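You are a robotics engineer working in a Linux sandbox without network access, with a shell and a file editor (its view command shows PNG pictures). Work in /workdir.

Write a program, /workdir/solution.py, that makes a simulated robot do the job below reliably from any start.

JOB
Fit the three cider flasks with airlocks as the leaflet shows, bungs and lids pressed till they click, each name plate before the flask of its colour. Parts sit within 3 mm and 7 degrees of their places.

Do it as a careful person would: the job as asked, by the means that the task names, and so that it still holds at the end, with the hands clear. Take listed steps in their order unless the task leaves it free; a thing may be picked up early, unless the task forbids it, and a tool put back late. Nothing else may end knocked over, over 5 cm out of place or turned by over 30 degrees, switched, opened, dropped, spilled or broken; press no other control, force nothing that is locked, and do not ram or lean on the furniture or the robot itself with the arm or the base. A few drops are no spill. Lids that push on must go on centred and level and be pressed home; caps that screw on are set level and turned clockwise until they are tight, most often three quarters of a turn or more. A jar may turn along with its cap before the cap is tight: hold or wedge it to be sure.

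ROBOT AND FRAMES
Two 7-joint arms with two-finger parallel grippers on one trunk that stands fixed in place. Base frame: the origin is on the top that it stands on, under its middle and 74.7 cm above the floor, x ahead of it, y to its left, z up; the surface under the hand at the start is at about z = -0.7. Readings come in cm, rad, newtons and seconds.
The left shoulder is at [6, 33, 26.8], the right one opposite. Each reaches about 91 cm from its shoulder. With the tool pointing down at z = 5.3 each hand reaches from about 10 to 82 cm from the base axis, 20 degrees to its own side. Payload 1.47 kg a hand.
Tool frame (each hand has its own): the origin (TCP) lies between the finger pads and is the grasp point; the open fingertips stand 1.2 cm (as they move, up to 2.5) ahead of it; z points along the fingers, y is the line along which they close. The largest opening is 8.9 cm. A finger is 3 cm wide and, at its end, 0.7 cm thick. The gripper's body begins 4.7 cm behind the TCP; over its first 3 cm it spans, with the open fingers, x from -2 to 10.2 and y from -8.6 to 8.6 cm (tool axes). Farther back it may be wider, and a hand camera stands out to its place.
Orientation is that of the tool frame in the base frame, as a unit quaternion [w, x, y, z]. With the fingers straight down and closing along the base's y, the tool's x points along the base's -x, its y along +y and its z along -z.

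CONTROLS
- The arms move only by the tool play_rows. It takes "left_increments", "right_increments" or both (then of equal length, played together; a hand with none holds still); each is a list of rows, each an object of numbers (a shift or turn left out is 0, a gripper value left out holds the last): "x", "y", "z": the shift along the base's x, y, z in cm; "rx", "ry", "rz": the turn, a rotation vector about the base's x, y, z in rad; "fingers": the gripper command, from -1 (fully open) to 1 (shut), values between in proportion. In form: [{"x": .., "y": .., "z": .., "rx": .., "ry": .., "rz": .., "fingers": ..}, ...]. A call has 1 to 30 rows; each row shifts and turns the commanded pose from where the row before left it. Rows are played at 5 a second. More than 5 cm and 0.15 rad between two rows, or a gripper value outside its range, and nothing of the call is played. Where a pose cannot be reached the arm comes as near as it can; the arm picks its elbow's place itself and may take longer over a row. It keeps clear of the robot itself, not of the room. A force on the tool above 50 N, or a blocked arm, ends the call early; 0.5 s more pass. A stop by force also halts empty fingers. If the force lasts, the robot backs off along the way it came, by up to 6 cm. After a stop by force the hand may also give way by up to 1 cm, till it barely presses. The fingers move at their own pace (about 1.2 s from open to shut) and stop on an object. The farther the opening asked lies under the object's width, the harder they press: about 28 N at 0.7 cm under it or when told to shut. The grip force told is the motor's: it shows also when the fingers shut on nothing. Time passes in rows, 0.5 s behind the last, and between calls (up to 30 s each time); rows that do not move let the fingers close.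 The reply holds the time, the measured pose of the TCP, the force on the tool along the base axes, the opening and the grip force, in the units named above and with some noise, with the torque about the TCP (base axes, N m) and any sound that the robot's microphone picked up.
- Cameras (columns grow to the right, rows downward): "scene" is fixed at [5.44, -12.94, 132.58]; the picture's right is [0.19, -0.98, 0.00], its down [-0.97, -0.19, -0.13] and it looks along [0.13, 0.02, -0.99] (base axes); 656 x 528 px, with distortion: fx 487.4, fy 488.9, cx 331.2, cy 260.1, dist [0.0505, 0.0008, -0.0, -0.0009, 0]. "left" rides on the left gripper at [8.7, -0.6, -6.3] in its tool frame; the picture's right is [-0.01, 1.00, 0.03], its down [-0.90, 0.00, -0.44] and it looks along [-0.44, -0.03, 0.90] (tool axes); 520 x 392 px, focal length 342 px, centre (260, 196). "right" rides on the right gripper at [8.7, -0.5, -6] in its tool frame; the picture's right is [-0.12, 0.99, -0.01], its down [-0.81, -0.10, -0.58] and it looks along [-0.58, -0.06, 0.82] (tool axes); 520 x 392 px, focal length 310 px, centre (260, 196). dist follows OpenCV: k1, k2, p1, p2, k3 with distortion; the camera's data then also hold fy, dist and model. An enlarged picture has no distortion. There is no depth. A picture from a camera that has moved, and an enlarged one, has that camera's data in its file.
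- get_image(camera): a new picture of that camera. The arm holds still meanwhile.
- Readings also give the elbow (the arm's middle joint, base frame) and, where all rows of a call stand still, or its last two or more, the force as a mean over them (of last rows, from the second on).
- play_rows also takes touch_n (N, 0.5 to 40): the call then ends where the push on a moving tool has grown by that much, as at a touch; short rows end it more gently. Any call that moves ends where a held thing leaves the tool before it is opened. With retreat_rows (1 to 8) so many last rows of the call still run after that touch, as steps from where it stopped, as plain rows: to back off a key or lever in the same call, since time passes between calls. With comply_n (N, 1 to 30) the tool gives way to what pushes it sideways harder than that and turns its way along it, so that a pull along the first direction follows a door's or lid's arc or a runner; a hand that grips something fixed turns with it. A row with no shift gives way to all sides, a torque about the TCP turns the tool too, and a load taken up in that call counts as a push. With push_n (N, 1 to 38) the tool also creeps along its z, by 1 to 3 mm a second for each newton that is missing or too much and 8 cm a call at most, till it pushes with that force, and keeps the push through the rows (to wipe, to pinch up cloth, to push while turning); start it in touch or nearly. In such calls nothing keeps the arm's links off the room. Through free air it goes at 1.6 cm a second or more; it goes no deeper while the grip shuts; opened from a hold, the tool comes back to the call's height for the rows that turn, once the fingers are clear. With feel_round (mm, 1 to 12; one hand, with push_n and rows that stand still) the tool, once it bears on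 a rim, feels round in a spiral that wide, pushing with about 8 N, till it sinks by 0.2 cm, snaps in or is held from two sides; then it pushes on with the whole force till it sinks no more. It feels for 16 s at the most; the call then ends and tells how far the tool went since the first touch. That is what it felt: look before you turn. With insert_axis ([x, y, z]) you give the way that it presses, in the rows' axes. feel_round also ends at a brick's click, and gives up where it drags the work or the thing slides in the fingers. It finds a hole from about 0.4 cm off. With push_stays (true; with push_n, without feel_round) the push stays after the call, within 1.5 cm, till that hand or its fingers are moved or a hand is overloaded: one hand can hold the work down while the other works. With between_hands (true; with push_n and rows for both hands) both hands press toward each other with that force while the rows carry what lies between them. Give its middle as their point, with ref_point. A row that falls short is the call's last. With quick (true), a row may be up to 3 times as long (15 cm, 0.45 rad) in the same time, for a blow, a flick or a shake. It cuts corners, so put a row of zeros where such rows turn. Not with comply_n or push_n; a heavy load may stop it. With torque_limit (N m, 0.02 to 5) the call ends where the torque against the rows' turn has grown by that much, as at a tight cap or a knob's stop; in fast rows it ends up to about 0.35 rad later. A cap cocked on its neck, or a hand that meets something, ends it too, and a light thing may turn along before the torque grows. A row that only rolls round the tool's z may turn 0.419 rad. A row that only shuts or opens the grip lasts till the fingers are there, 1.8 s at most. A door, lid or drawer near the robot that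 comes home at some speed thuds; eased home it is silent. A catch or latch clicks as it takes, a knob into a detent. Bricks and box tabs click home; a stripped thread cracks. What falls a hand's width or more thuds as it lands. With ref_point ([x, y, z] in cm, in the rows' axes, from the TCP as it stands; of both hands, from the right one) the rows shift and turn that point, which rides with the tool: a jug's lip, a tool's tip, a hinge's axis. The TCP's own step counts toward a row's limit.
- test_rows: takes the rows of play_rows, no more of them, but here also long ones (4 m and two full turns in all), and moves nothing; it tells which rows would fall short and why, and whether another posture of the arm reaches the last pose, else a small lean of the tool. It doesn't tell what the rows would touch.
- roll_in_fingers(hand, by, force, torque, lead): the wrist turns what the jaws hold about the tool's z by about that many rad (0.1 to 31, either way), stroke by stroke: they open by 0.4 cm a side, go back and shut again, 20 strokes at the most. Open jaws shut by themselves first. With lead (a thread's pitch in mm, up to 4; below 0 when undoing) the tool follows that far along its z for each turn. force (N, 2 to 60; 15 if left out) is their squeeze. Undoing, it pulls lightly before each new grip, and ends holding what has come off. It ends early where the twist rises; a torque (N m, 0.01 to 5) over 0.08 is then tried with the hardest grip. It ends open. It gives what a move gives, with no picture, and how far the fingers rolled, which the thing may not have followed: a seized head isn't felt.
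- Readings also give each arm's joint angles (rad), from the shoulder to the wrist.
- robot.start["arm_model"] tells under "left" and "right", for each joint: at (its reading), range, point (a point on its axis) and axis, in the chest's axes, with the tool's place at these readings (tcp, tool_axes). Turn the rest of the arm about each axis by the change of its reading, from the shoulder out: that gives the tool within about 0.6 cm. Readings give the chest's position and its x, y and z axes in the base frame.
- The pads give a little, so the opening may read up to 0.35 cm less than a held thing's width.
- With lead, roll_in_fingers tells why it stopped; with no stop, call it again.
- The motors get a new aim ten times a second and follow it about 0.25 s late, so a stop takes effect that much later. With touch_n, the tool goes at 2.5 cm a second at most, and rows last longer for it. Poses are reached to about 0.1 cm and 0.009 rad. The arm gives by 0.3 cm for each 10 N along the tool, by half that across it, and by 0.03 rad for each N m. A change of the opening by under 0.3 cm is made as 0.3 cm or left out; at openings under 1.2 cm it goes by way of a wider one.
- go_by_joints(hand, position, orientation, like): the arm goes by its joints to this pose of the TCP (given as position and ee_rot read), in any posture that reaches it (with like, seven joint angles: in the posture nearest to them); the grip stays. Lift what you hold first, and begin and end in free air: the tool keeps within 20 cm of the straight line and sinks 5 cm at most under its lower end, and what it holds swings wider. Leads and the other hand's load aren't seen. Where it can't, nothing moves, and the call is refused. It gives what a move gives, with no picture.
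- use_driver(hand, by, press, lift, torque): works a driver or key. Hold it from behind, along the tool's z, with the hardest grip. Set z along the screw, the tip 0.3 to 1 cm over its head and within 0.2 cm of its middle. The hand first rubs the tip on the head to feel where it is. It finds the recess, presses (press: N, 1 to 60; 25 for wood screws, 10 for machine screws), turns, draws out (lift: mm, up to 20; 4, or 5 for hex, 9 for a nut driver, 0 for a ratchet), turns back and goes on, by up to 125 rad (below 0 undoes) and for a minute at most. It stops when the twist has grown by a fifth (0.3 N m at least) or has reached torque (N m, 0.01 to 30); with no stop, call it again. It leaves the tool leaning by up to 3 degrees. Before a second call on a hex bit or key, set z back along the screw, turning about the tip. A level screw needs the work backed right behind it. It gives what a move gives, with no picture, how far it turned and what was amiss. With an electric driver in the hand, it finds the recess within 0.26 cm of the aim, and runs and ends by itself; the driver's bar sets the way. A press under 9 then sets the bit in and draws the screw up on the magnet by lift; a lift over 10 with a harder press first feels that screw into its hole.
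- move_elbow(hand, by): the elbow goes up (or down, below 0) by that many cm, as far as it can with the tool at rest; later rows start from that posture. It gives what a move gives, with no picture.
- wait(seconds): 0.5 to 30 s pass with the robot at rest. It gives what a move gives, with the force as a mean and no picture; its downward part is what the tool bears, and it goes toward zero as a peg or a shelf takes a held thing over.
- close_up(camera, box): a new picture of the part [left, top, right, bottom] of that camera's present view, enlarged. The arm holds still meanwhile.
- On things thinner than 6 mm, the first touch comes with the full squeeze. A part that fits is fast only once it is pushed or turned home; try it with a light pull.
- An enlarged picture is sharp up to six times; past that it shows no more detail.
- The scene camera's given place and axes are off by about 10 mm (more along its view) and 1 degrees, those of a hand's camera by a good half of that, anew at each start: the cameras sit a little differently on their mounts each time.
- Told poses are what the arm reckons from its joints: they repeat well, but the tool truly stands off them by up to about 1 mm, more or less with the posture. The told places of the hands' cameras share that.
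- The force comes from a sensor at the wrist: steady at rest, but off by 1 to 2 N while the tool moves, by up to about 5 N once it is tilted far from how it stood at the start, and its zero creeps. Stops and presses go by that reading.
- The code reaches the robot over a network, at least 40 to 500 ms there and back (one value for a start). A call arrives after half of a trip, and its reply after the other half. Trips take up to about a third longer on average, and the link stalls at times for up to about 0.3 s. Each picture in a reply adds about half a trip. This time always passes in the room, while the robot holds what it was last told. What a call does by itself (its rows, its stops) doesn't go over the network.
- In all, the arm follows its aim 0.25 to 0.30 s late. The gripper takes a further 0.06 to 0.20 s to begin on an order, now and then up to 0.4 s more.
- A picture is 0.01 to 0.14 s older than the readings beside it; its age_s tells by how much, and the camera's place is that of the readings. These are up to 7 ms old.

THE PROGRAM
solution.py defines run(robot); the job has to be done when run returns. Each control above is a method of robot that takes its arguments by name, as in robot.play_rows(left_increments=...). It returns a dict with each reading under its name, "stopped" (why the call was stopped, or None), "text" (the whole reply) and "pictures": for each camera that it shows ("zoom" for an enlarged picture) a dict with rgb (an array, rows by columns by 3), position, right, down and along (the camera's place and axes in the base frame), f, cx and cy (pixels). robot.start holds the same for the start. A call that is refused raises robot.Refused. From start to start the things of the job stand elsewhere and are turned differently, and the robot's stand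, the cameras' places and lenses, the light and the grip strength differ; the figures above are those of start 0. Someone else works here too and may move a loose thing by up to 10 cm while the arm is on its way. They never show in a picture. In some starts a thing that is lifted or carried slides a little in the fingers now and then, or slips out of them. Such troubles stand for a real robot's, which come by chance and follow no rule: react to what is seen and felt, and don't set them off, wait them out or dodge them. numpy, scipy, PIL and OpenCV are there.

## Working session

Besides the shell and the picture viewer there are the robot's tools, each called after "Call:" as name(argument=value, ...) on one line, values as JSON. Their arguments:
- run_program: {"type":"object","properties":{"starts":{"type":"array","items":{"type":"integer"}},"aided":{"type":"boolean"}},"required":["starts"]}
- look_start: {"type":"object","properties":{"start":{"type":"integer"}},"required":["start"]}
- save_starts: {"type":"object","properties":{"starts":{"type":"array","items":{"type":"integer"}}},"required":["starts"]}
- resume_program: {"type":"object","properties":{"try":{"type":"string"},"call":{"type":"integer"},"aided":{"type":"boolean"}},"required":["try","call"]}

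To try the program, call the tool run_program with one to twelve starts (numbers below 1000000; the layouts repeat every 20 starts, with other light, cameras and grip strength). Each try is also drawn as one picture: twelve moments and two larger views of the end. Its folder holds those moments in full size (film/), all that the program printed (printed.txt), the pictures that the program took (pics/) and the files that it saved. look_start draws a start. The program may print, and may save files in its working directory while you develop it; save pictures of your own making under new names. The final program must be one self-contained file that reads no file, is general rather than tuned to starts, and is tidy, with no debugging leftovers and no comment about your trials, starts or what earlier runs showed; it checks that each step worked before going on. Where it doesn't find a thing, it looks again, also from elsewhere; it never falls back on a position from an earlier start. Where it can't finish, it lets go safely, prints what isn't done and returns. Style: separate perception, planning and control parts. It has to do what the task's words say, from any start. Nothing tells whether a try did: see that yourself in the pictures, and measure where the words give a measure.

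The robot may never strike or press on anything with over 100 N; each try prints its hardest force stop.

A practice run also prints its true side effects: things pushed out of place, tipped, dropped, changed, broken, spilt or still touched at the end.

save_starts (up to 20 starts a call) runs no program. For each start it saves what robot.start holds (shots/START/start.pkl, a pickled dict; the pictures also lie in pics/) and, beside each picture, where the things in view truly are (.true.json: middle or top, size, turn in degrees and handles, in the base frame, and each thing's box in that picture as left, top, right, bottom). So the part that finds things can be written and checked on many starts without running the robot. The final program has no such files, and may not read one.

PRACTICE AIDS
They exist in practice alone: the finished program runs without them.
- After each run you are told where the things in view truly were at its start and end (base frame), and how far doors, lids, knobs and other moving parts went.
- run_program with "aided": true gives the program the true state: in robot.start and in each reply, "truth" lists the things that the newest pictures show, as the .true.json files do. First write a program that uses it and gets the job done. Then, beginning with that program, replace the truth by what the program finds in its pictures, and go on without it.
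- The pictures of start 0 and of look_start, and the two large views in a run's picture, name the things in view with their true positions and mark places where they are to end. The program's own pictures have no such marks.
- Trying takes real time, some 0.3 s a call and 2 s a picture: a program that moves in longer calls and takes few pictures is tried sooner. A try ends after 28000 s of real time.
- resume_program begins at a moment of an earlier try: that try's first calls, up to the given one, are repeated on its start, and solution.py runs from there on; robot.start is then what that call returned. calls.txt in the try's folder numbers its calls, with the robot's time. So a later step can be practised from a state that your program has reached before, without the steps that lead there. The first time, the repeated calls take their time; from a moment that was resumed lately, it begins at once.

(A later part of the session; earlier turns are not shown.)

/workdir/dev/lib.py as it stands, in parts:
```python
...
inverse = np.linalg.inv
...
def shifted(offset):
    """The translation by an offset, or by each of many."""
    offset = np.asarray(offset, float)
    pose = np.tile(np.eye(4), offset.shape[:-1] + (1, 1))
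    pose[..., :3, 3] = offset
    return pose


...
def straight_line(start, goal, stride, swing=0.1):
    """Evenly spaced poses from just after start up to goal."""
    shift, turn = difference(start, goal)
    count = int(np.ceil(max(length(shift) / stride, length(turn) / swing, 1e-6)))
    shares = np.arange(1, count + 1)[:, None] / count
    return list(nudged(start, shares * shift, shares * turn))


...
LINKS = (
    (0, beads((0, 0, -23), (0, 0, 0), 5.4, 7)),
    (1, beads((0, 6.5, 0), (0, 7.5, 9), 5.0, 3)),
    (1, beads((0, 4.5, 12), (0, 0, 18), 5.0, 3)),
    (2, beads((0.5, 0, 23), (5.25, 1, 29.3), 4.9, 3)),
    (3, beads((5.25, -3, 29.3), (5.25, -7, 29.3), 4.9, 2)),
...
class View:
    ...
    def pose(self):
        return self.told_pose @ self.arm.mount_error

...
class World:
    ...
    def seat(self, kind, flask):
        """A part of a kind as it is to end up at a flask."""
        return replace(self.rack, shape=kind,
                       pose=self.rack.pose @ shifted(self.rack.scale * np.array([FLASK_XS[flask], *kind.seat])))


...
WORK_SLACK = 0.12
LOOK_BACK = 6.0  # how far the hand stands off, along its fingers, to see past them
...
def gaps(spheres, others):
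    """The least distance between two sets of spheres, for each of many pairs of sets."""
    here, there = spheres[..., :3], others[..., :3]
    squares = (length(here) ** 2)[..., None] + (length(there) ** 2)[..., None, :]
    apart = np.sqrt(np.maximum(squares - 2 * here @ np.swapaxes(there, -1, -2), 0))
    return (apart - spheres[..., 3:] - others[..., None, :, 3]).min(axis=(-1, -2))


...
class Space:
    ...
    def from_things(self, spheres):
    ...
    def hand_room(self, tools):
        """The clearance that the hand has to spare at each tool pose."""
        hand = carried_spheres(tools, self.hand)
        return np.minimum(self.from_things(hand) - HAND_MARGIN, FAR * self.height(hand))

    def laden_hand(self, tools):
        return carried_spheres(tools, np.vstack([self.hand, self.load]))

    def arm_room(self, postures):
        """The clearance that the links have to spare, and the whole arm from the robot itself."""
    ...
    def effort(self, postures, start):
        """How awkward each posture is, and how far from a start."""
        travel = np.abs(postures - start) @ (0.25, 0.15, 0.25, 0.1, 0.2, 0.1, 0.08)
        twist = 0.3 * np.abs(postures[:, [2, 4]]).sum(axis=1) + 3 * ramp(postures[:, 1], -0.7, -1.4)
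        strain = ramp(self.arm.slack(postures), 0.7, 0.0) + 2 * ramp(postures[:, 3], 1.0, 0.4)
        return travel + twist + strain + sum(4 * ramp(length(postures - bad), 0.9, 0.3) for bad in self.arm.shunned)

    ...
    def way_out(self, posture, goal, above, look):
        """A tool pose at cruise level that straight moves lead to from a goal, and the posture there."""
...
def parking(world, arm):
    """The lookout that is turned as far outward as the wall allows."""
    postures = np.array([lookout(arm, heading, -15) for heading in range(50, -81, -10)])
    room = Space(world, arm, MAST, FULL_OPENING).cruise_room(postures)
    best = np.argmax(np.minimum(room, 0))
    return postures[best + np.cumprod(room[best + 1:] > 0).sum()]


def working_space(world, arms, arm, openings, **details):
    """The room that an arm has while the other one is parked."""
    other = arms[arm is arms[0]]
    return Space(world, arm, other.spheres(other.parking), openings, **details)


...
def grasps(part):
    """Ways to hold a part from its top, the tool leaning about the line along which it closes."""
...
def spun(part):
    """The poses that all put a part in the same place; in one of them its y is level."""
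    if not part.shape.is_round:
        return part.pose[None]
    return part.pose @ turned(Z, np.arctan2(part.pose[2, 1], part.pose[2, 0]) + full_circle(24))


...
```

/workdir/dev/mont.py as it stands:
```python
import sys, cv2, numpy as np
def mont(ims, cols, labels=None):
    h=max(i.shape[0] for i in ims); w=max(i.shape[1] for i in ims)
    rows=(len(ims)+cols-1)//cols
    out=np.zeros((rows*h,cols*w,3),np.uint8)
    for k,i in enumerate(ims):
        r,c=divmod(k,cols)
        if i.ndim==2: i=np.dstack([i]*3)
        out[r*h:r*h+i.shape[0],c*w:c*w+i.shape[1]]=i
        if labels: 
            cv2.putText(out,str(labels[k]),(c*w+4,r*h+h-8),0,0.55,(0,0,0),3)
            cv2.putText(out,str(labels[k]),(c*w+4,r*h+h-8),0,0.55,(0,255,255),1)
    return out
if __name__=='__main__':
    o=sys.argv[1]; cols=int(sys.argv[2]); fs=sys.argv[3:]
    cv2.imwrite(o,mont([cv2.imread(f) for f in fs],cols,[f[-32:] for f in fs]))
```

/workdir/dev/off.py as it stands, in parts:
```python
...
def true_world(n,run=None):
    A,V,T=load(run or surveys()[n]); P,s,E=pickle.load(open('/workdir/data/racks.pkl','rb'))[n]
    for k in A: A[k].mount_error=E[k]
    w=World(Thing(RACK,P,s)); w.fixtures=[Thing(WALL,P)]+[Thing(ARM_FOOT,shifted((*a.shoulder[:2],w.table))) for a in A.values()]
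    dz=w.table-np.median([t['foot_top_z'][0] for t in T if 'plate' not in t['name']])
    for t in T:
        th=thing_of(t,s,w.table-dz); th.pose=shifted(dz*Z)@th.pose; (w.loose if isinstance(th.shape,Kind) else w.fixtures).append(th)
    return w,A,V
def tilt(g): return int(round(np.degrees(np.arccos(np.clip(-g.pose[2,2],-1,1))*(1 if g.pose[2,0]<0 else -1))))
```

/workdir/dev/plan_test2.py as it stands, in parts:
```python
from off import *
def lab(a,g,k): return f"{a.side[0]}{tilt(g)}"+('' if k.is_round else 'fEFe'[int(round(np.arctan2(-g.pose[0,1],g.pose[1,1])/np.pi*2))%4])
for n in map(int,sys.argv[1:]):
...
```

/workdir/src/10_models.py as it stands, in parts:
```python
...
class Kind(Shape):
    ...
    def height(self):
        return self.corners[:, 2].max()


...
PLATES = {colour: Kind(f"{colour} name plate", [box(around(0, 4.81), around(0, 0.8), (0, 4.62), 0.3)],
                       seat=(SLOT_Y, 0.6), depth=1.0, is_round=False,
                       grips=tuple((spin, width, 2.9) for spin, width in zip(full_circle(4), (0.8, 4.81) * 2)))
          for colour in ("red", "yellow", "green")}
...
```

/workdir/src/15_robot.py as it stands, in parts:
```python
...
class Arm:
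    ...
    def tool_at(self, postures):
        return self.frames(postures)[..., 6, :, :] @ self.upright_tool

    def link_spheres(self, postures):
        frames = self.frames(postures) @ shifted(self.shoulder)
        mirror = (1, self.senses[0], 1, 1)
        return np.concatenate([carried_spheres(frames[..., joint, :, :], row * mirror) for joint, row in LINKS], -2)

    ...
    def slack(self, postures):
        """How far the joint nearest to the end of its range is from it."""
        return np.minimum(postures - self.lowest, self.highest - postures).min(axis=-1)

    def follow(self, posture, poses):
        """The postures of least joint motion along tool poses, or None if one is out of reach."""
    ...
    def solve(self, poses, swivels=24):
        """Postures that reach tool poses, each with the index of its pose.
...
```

```bash
cd /workdir && cat > dev/why.py <<'E'
from off import *
np.set_printoptions(precision=1)
def lab(a,g,k): return f"{a.side[0]}{tilt(g)}"+('' if k.is_round else 'fEFe'[int(round(np.arctan2(-g.pose[0,1],g.pose[1,1])/np.pi*2))%4])
def parts_of(sp,q):
    a=sp.arm; links,hand=a.link_spheres(q),sp.laden_hand(a.tool_at(q)); j=np.concatenate([[j]*len(r) for j,r in LINKS]); m=links[j>0]
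    D=dict(hand_col=gaps(hand,links[j<1]),hand_own=gaps(hand,links[(j<5)&(j>0)]),own=gaps(links[j>3],links[j<2]),hand_rob=gaps(hand,sp.robot),link_rob=gaps(m,sp.robot),thing=sp.from_things(m),h=sp.height(m)); k=min(D,key=D.get); return f'{k} {D[k]:.1f}'
def why(sp,tools,lift):
    ab=shifted(lift*Z)@tools; lk=ab@shifted(-LOOK_BACK*Z); R=sp.hand_room(np.array([tools,ab,lk])); i=R.min(0).argmax()
    if R[:,i].min()<-1: return None
    s=f'hand {R[:,i]}'
    Q,_=sp.arm.solve(tools[i:i+1],32); Q=Q[sp.arm.slack(Q)>WORK_SLACK]
    if not len(Q): return None
    r=sp.arm_room(Q); q=Q[np.argmax(np.minimum(r,0.01)-1e-3*sp.effort(Q,sp.arm.posture))]; s+=f' n{(r>0).sum()} {q} {parts_of(sp,q)}'
    if r.max()>0:
        F=sp.arm.follow(q,straight_line(tools[i],ab[i],3)+straight_line(ab[i],lk[i],3))
        s+=' look '+('none' if F is None else f'{parts_of(sp,F[-1])} slack {sp.arm.slack(F).min():.2f} out {sum(bool(sp.way_out(q,tools[i],ab[i],lk[i])) for q in Q[r>0])}')
    return s
if __name__=='__main__':
  for arg in sys.argv[1:]:
    n,i=map(int,arg.split(','))
    w,A,V=true_world(n); arms=list(A.values()); k=PLATES['red']; s=w.seat(k,i); print('layout',n,i)
    for a in arms: a.parking=parking(w,a)
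    for g in grasps(s):
        for a in arms:
            r=why(working_space(w,arms,a,g.openings,load=replace(s,pose=inverse(g.pose))),spun(s)@g.pose,2.2)
            if r: print('  ',lab(a,g,k),r)
E
python dev/why.py 2,1 12,1 11,0 5,1
```

```text
layout 2 1
   l0E hand [0.7 1.5 3.8] n0 [ 0.6  1.7  1.7  1.4 -1.7  1.7 -1.1] link_rob -4.2
   r0E hand [0.7 1.5 3.8] n0 [-1.  -0.6  0.9  3.  -2.4 -0.7 -0.9] hand_col -3.7
   l15E hand [0.3 2.4 4.8] n0 [-1.2 -0.9  2.4  1.5  0.3  0.9 -1.8] link_rob -6.8
   r-30f hand [-0.8  0.2  2.3] n0 [-0.7  0.1 -0.2  2.9 -2.6 -0.7  0.2] hand_col -0.2
   l-30F hand [-0.8  0.2  2.3] n18 [ 1.2  0.6  0.2  2.   0.   0.  -0.2] hand_rob 2.2 look hand_rob -2.2 slack 1.00 out 0
   r-30F hand [-0.8  0.2  2.3] n16 [ 0.9  0.2  0.2  2.7  2.7 -0.8 -0.1] hand_col 2.2 look hand_col 3.6 slack 0.20 out 0
   l-30e hand [0.3 1.3 4.8] n0 [-0.8 -1.3  1.9  1.4  0.7  1.1  1.2] link_rob -6.7
   l30f hand [-0.8  0.2  2.3] n15 [ 1.5  0.6 -0.1  2.   0.7  0.1  2.4] hand_rob 2.2 look hand_rob 2.5 slack 0.54 out 2
   r30f hand [-0.8  0.2  2.3] n13 [-0.8 -0.7  1.6  2.7 -2.7 -0.8  1.8] hand_col 2.2 look hand_own 1.8 slack 0.21 out 1
   r30F hand [-0.8  0.2  2.3] n0 [ 0.7  0.9 -1.6  3.  -2.  -1.3  2.5] hand_col -0.2
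   r-45f hand [-0.4  0.3  0.6] n0 [-2.8 -1.1  1.9  2.9 -2.  -1.5 -0.8] hand_col 0.1
   l-45F hand [-0.4  0.3  0.6] n46 [ 1.1  0.6  0.3  2.2  0.  -0.4 -0.3] thing 2.1 look hand_rob 0.1 slack 0.78 out 0
   r-45F hand [-0.4  0.3  0.6] n16 [ 0.5 -0.3  0.6  3.  -0.2  1.1  2.7] hand_col 3.2 look hand_own 4.2 slack 0.17 out 3
   l-45e hand [0.6 2.5 4.8] n0 [-0.7 -1.5  1.7  1.4  0.8  1.1  1.3] link_rob -6.5
   r-60f hand [ 0.1  0.7 -0.3] n0 [-0.1  1.  -0.9  2.7 -2.2 -1.4 -0.8] hand_col 0.2
   l-60F hand [ 0.1  0.7 -0.3] n12 [ 1.3  0.8  0.   2.2 -0.2 -0.9  0. ] thing 2.3 look thing 4.1 slack 0.72 out 7
   r-60F hand [ 0.1  0.7 -0.3] n16 [-0.5 -0.5  1.8  2.8 -0.   1.2  2.6] thing 2.2 look hand_own 3.0 slack 0.33 out 4
   l45f hand [-0.4  0.3  0.6] n48 [ 0.8  0.7  0.7  2.1  0.5 -0.5  2.3] hand_rob 3.2 look hand_own 4.2 slack 0.69 out 17
   r45f hand [-0.4  0.3  0.6] n16 [ 0.5 -0.3  0.6  3.  -0.2  1.1 -0.4] hand_col 3.2 look hand_own 4.2 slack 0.17 out 8
   r45F hand [-0.4  0.3  0.6] n0 [-2.8 -1.1  1.9  2.9 -2.  -1.5  2.3] hand_col 0.1
layout 12 1
   l0E hand [0.5 1.3 3.6] n13 [ 1.3  0.7 -0.   1.5  0.   0.9 -1.7] hand_rob 1.8 look hand_rob -1.0 slack 1.37 out 0
   r0E hand [0.5 1.3 3.6] n25 [-1.2 -0.5  1.3  2.8 -2.4 -0.7 -0.9] hand_col 2.2 look hand_own -0.4 slack 0.40 out 0
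   l15E hand [1.6 2.7 4.8] n0 [-2.6 -1.6 -1.4  1.5 -1.9  1.9 -1. ] link_rob -3.7
   r15E hand [1.6 2.7 4.8] n0 [ 0.5 -0.3  0.   2.9  2.9 -0.3  0.6] hand_col 0.6
   r-30f hand [-0.9 -0.3  2.5] n24 [-0.5  0.2  0.1  2.7 -2.5 -0.7  0.3] hand_own 4.2 look hand_own 3.9 slack 0.39 out 3
   l-30F hand [-0.9 -0.3  2.5] n37 [ 1.2  0.5  0.1  2.1  0.  -0.  -0.1] hand_own 4.2 look hand_own 4.2 slack 0.95 out 16
   r-30F hand [-0.9 -0.3  2.5] n23 [ 0.7 -0.4  0.   3.  -0.5  0.9  2.5] hand_own 4.2 look hand_own 4.2 slack 0.17 out 7
   l-30e hand [0.6 1.8 4.8] n0 [-2.3 -1.  -2.2  1.4 -1.3  1.5  2.3] link_rob -6.6
   l30f hand [-0.9 -0.3  2.5] n35 [ 1.4  0.5 -0.1  2.   0.7  0.1  2.4] hand_own 4.2 look hand_own 4.2 slack 0.47 out 8
   r30f hand [-0.9 -0.3  2.5] n22 [ 0.7 -0.4  0.   3.  -0.5  0.9 -0.6] hand_own 4.2 look hand_own 4.2 slack 0.17 out 9
   l30E hand [1.7 2.6 4.8] n0 [-2.3 -1.  -2.2  1.4 -1.3  1.5 -0.9] link_rob -6.6
   r30F hand [-0.9 -0.3  2.5] n22 [-0.5  0.2  0.1  2.7 -2.5 -0.7 -2.8] hand_own 4.2 look hand_own 3.9 slack 0.33 out 3
   r-45f hand [-0.4  0.4  1. ] n28 [-0.6 -0.2  0.2  2.9  0.8  1.1 -2.8] thing 3.1 look hand_own 4.2 slack 0.22 out 10
   l-45F hand [-0.4  0.4  1. ] n61 [ 1.2  0.6  0.1  2.2 -0.2 -0.5  0. ] thing 2.1 look hand_own 4.2 slack 0.75 out 32
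   r-45F hand [-0.4  0.4  1. ] n25 [ 0.1 -0.2  0.9  2.9 -0.5  1.   2.7] thing 3.1 look hand_own 4.2 slack 0.29 out 9
   l-45e hand [1.7 2.6 4.8] n0 [-2.2 -1.1 -2.2  1.4 -1.5  1.6  2.3] link_rob -7.3
   r-60f hand [-0.2  0.6 -0.6] n26 [-1.1  0.1  0.5  2.8  0.7  1.2 -2.9] thing 2.1 look hand_own 4.2 slack 0.16 out 16
   l-60F hand [-0.2  0.6 -0.6] n27 [ 1.2  0.8  0.   2.2 -0.1 -0.9  0. ] thing 2.1 look hand_own 4.1 slack 0.68 out 17
   r-60F hand [-0.2  0.6 -0.6] n18 [-0.6 -0.7  1.9  2.7  0.   1.1  2.4] thing 2.0 look hand_own 4.2 slack 0.42 out 4
   l-60e hand [1.7 2.7 2.9] n0 [-1.3 -1.   2.8  1.3 -0.8  1.3  2.2] link_rob -7.4
   l45f hand [-0.4  0.4  1. ] n58 [ 0.8  0.7  0.6  2.2  0.5 -0.5  2.4] thing 3.1 look hand_own 4.2 slack 0.60 out 26
   r45f hand [-0.4  0.4  1. ] n26 [ 0.1 -0.2  0.9  2.9 -0.5  1.  -0.5] thing 3.1 look hand_own 4.2 slack 0.29 out 12
   r45F hand [-0.4  0.4  1. ] n28 [-0.6 -0.2  0.2  2.9  0.8  1.1  0.4] thing 3.1 look hand_own 4.2 slack 0.22 out 12
layout 11 0
   l0E hand [-0.8 -0.8  3.9] n30 [ 0.5  0.4 -0.   2.1 -0.   0.7  2.1] hand_own 4.2 look hand_own 4.2 slack 0.98 out 18
   r0E hand [-0.8 -0.8  3.9] n11 [ 0.7  0.6  0.   1.7 -0.   0.8 -0.8] hand_own 4.2 look hand_own 4.2 slack 1.45 out 11
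   l15E hand [-1.  -0.6  3.5] n29 [-0.2  0.4  0.6  2.2 -0.   0.5  2. ] hand_own 4.2 look hand_own 4.2 slack 0.98 out 17
   r15E hand [-1.  -0.6  3.5] n14 [ 1.   0.8 -0.3  1.4 -0.   1.2 -0.7] hand_own 4.2 look hand_own 4.2 slack 1.33 out 12
   l-30f hand [-0.8  0.2  2.1] n42 [ 1.5  0.4 -0.9  2.5 -0.  -0.   0.7] hand_own 4.2 look hand_own 4.2 slack 0.62 out 30
   r-30f hand [-0.8  0.2  2.1] n31 [ 1.6  0.6 -0.8  2.1 -0.   0.3  1. ] thing 4.1 look hand_own 4.2 slack 1.02 out 21
   l-30F hand [-0.8 -0.3  2.1] n8 [ 0.2  0.8  0.3  1.5 -0.   1.4 -2.7] hand_own 4.2 look hand_own 4.2 slack 0.38 out 4
   r-30F hand [-0.8 -0.3  2.1] n9 [ 0.4  1.   0.4  1.  -0.   1.5 -2.4] hand_own 4.2 look none
   l30f hand [-0.8 -0.3  2.1] n12 [ 0.2  0.8  0.3  1.5 -0.   1.4  0.5] hand_own 4.2 look hand_own 4.2 slack 1.25 out 9
   r30f hand [-0.8 -0.3  2.1] n9 [ 0.7  1.  -0.2  1.   0.4  1.6  0.5] hand_own 4.2 look none
   l30F hand [-0.8  0.2  2.1] n42 [ 1.5  0.4 -0.9  2.5 -0.2 -0.  -2.2] hand_own 4.2 look hand_own 4.2 slack 0.64 out 26
   r30F hand [-0.8  0.2  2.1] n31 [ 1.   0.5 -0.2  2.  -0.8  0.4 -1.5] hand_own 4.2 look hand_own 4.2 slack 1.07 out 21
   l-45f hand [-0.9  0.   0.5] n41 [ 1.8  0.7 -1.1  2.6 -0.  -0.3  1. ] thing 3.3 look hand_own 4.2 slack 0.45 out 33
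   r-45f hand [-0.9  0.   0.5] n30 [ 1.8  0.8 -1.   2.2 -0.2  0.1  1.4] thing 1.6 look hand_own 4.2 slack 0.89 out 21
   l-45F hand [-0.4  0.   0.7] n4 [ 0.2  1.1  0.4  1.  -0.   1.8 -2.7] hand_own 4.2 look none
   l45f hand [-0.4  0.   0.7] n8 [ 0.2  1.1  0.4  1.  -0.   1.8  0.5] hand_own 4.2 look none
   l45F hand [-0.9  0.   0.5] n43 [ 1.8  0.7 -1.1  2.6 -0.  -0.3 -2.2] thing 3.3 look hand_own 4.2 slack 0.45 out 35
   r45F hand [-0.9  0.   0.5] n30 [ 1.8  0.8 -1.   2.2 -0.2  0.1 -1.7] thing 1.6 look hand_own 4.2 slack 0.89 out 21
layout 5 1
   l0E hand [0.3 1.5 3.9] n0 [-1.1 -1.   2.3  1.4  0.8  1.1 -2.2] link_rob -8.7
   l15E hand [0.4 2.6 4.8] n0 [-1.1 -0.9  2.4  1.5  0.3  0.9 -1.9] link_rob -6.4
   r-30f hand [-0.7  0.2  1.9] n0 [ 0.4  0.1 -1.7  3.  -2.7 -0.7 -0.1] hand_col -4.8
   l-30F hand [-0.7  0.2  1.9] n0 [ 1.1  0.6  0.3  2.  -0.   0.1 -0.3] hand_rob -0.5
   r-30F hand [-0.7  0.2  1.9] n0 [ 2.4  1.6 -1.7  3.  -2.1 -1.4 -2. ] hand_col -1.3
   l-30e hand [0.5 1.5 4.1] n0 [-1.2 -0.8  2.8  1.5 -0.3  0.8  1.7] hand_rob -6.3
   l30f hand [-0.7  0.2  1.9] n0 [1.3 0.6 0.2 2.  0.5 0.1 2.4] hand_rob -0.5
   r30f hand [-0.7  0.2  1.9] n0 [ 2.4  1.3 -1.7  2.9 -2.2 -1.2  1.3] hand_col -0.5
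   r30F hand [-0.7  0.2  1.9] n0 [ 0.3 -0.1 -1.5  3.  -2.9 -0.6 -2.8] hand_col -4.8
   r-45f hand [-0.4  0.2  0.4] n0 [ 0.7 -0.8 -1.9  2.8  2.8 -0.8  1.1] hand_col -4.1
   l-45F hand [-0.4  0.2  0.4] n0 [ 0.9  0.7  0.5  2.1 -0.  -0.4 -0.5] hand_rob -0.4
   r-45F hand [-0.4  0.2  0.4] n0 [ 2.3 -1.6 -1.6  2.9 -1.   2.2 -2.3] hand_col -1.3
   l-45e hand [0.3 2.4 2.8] n0 [-0.6 -1.5  1.8  1.5  0.7  1.   1.2] hand_rob -6.8
   r-45e hand [0.3 2.4 2.8] n0 [-1.2 -0.5 -2.1  3.   2.5 -0.8  0.7] hand_col -6.8
   r-60f hand [-0.2  0.5  0.2] n0 [-0.2 -1.  -1.8  3.  -0.7  1.4 -2.2] hand_col -4.0
   l-60F hand [0.4 0.5 0.2] n0 [ 0.8  0.9  0.6  2.2 -0.2 -0.7 -0.5] hand_rob -0.3
   r-60F hand [0.4 0.5 0.2] n0 [ 2.7 -1.1 -1.8  2.8 -0.9  1.9 -2.5] hand_col -0.3
   l45f hand [-0.4  0.2  0.4] n0 [ 0.8  0.8  0.7  2.1  0.4 -0.4  2.3] hand_rob -0.4
   r45f hand [-0.4  0.2  0.4] n0 [ 2.3 -1.6 -1.6  2.9 -1.   2.2  0.8] hand_col -0.4
   r45E hand [-0.8 -0.8  1.1] n0 [-1.2 -0.5 -2.1  3.   2.5 -0.8 -2.5] hand_col -6.8
   r45F hand [-0.4  0.2  0.4] n0 [ 0.7 -0.8 -1.9  2.8  2.8 -0.8 -2.1] hand_col -4.1
```

```bash
cd /workdir && ls && ls src dev runs && wc -l src/*.py
```

```text
data
dev
pics
runs
shots
solution.py
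src
start0
tmp
dev:
__pycache__
ba.py
build.py
ed.py
gbj.py
kin0.py
lay.py
lib.py
mock.py
mont.py
off.py
par.sh
plan_test.py
plan_test2.py
rec.py
show.py
why.py
x_calib.py
x_survey.py

runs:
002_start1
003_start1
003_start7
004_start39
005_start18
006_start18
007_start18
008_start33
008_start35
009_start18
010_start41
010_start42
010_start54
011_start74
012_start60
012_start61
012_start62
013_start63
013_start64
013_start65
013_start66
013_start67
013_start68
013_start69
013_start70
013_start71
014_start72
014_start73
014_start75
014_start76
014_start77
014_start78
014_start79
014_start94

src:
00_head.py
10_models.py
15_robot.py
20_perception.py
25_finding.py
30_planning.py
40_control.py
   92 src/00_head.py
  257 src/10_models.py
  185 src/15_robot.py
  234 src/20_perception.py
  107 src/25_finding.py
  289 src/30_planning.py
   68 src/40_control.py
 1232 total
```

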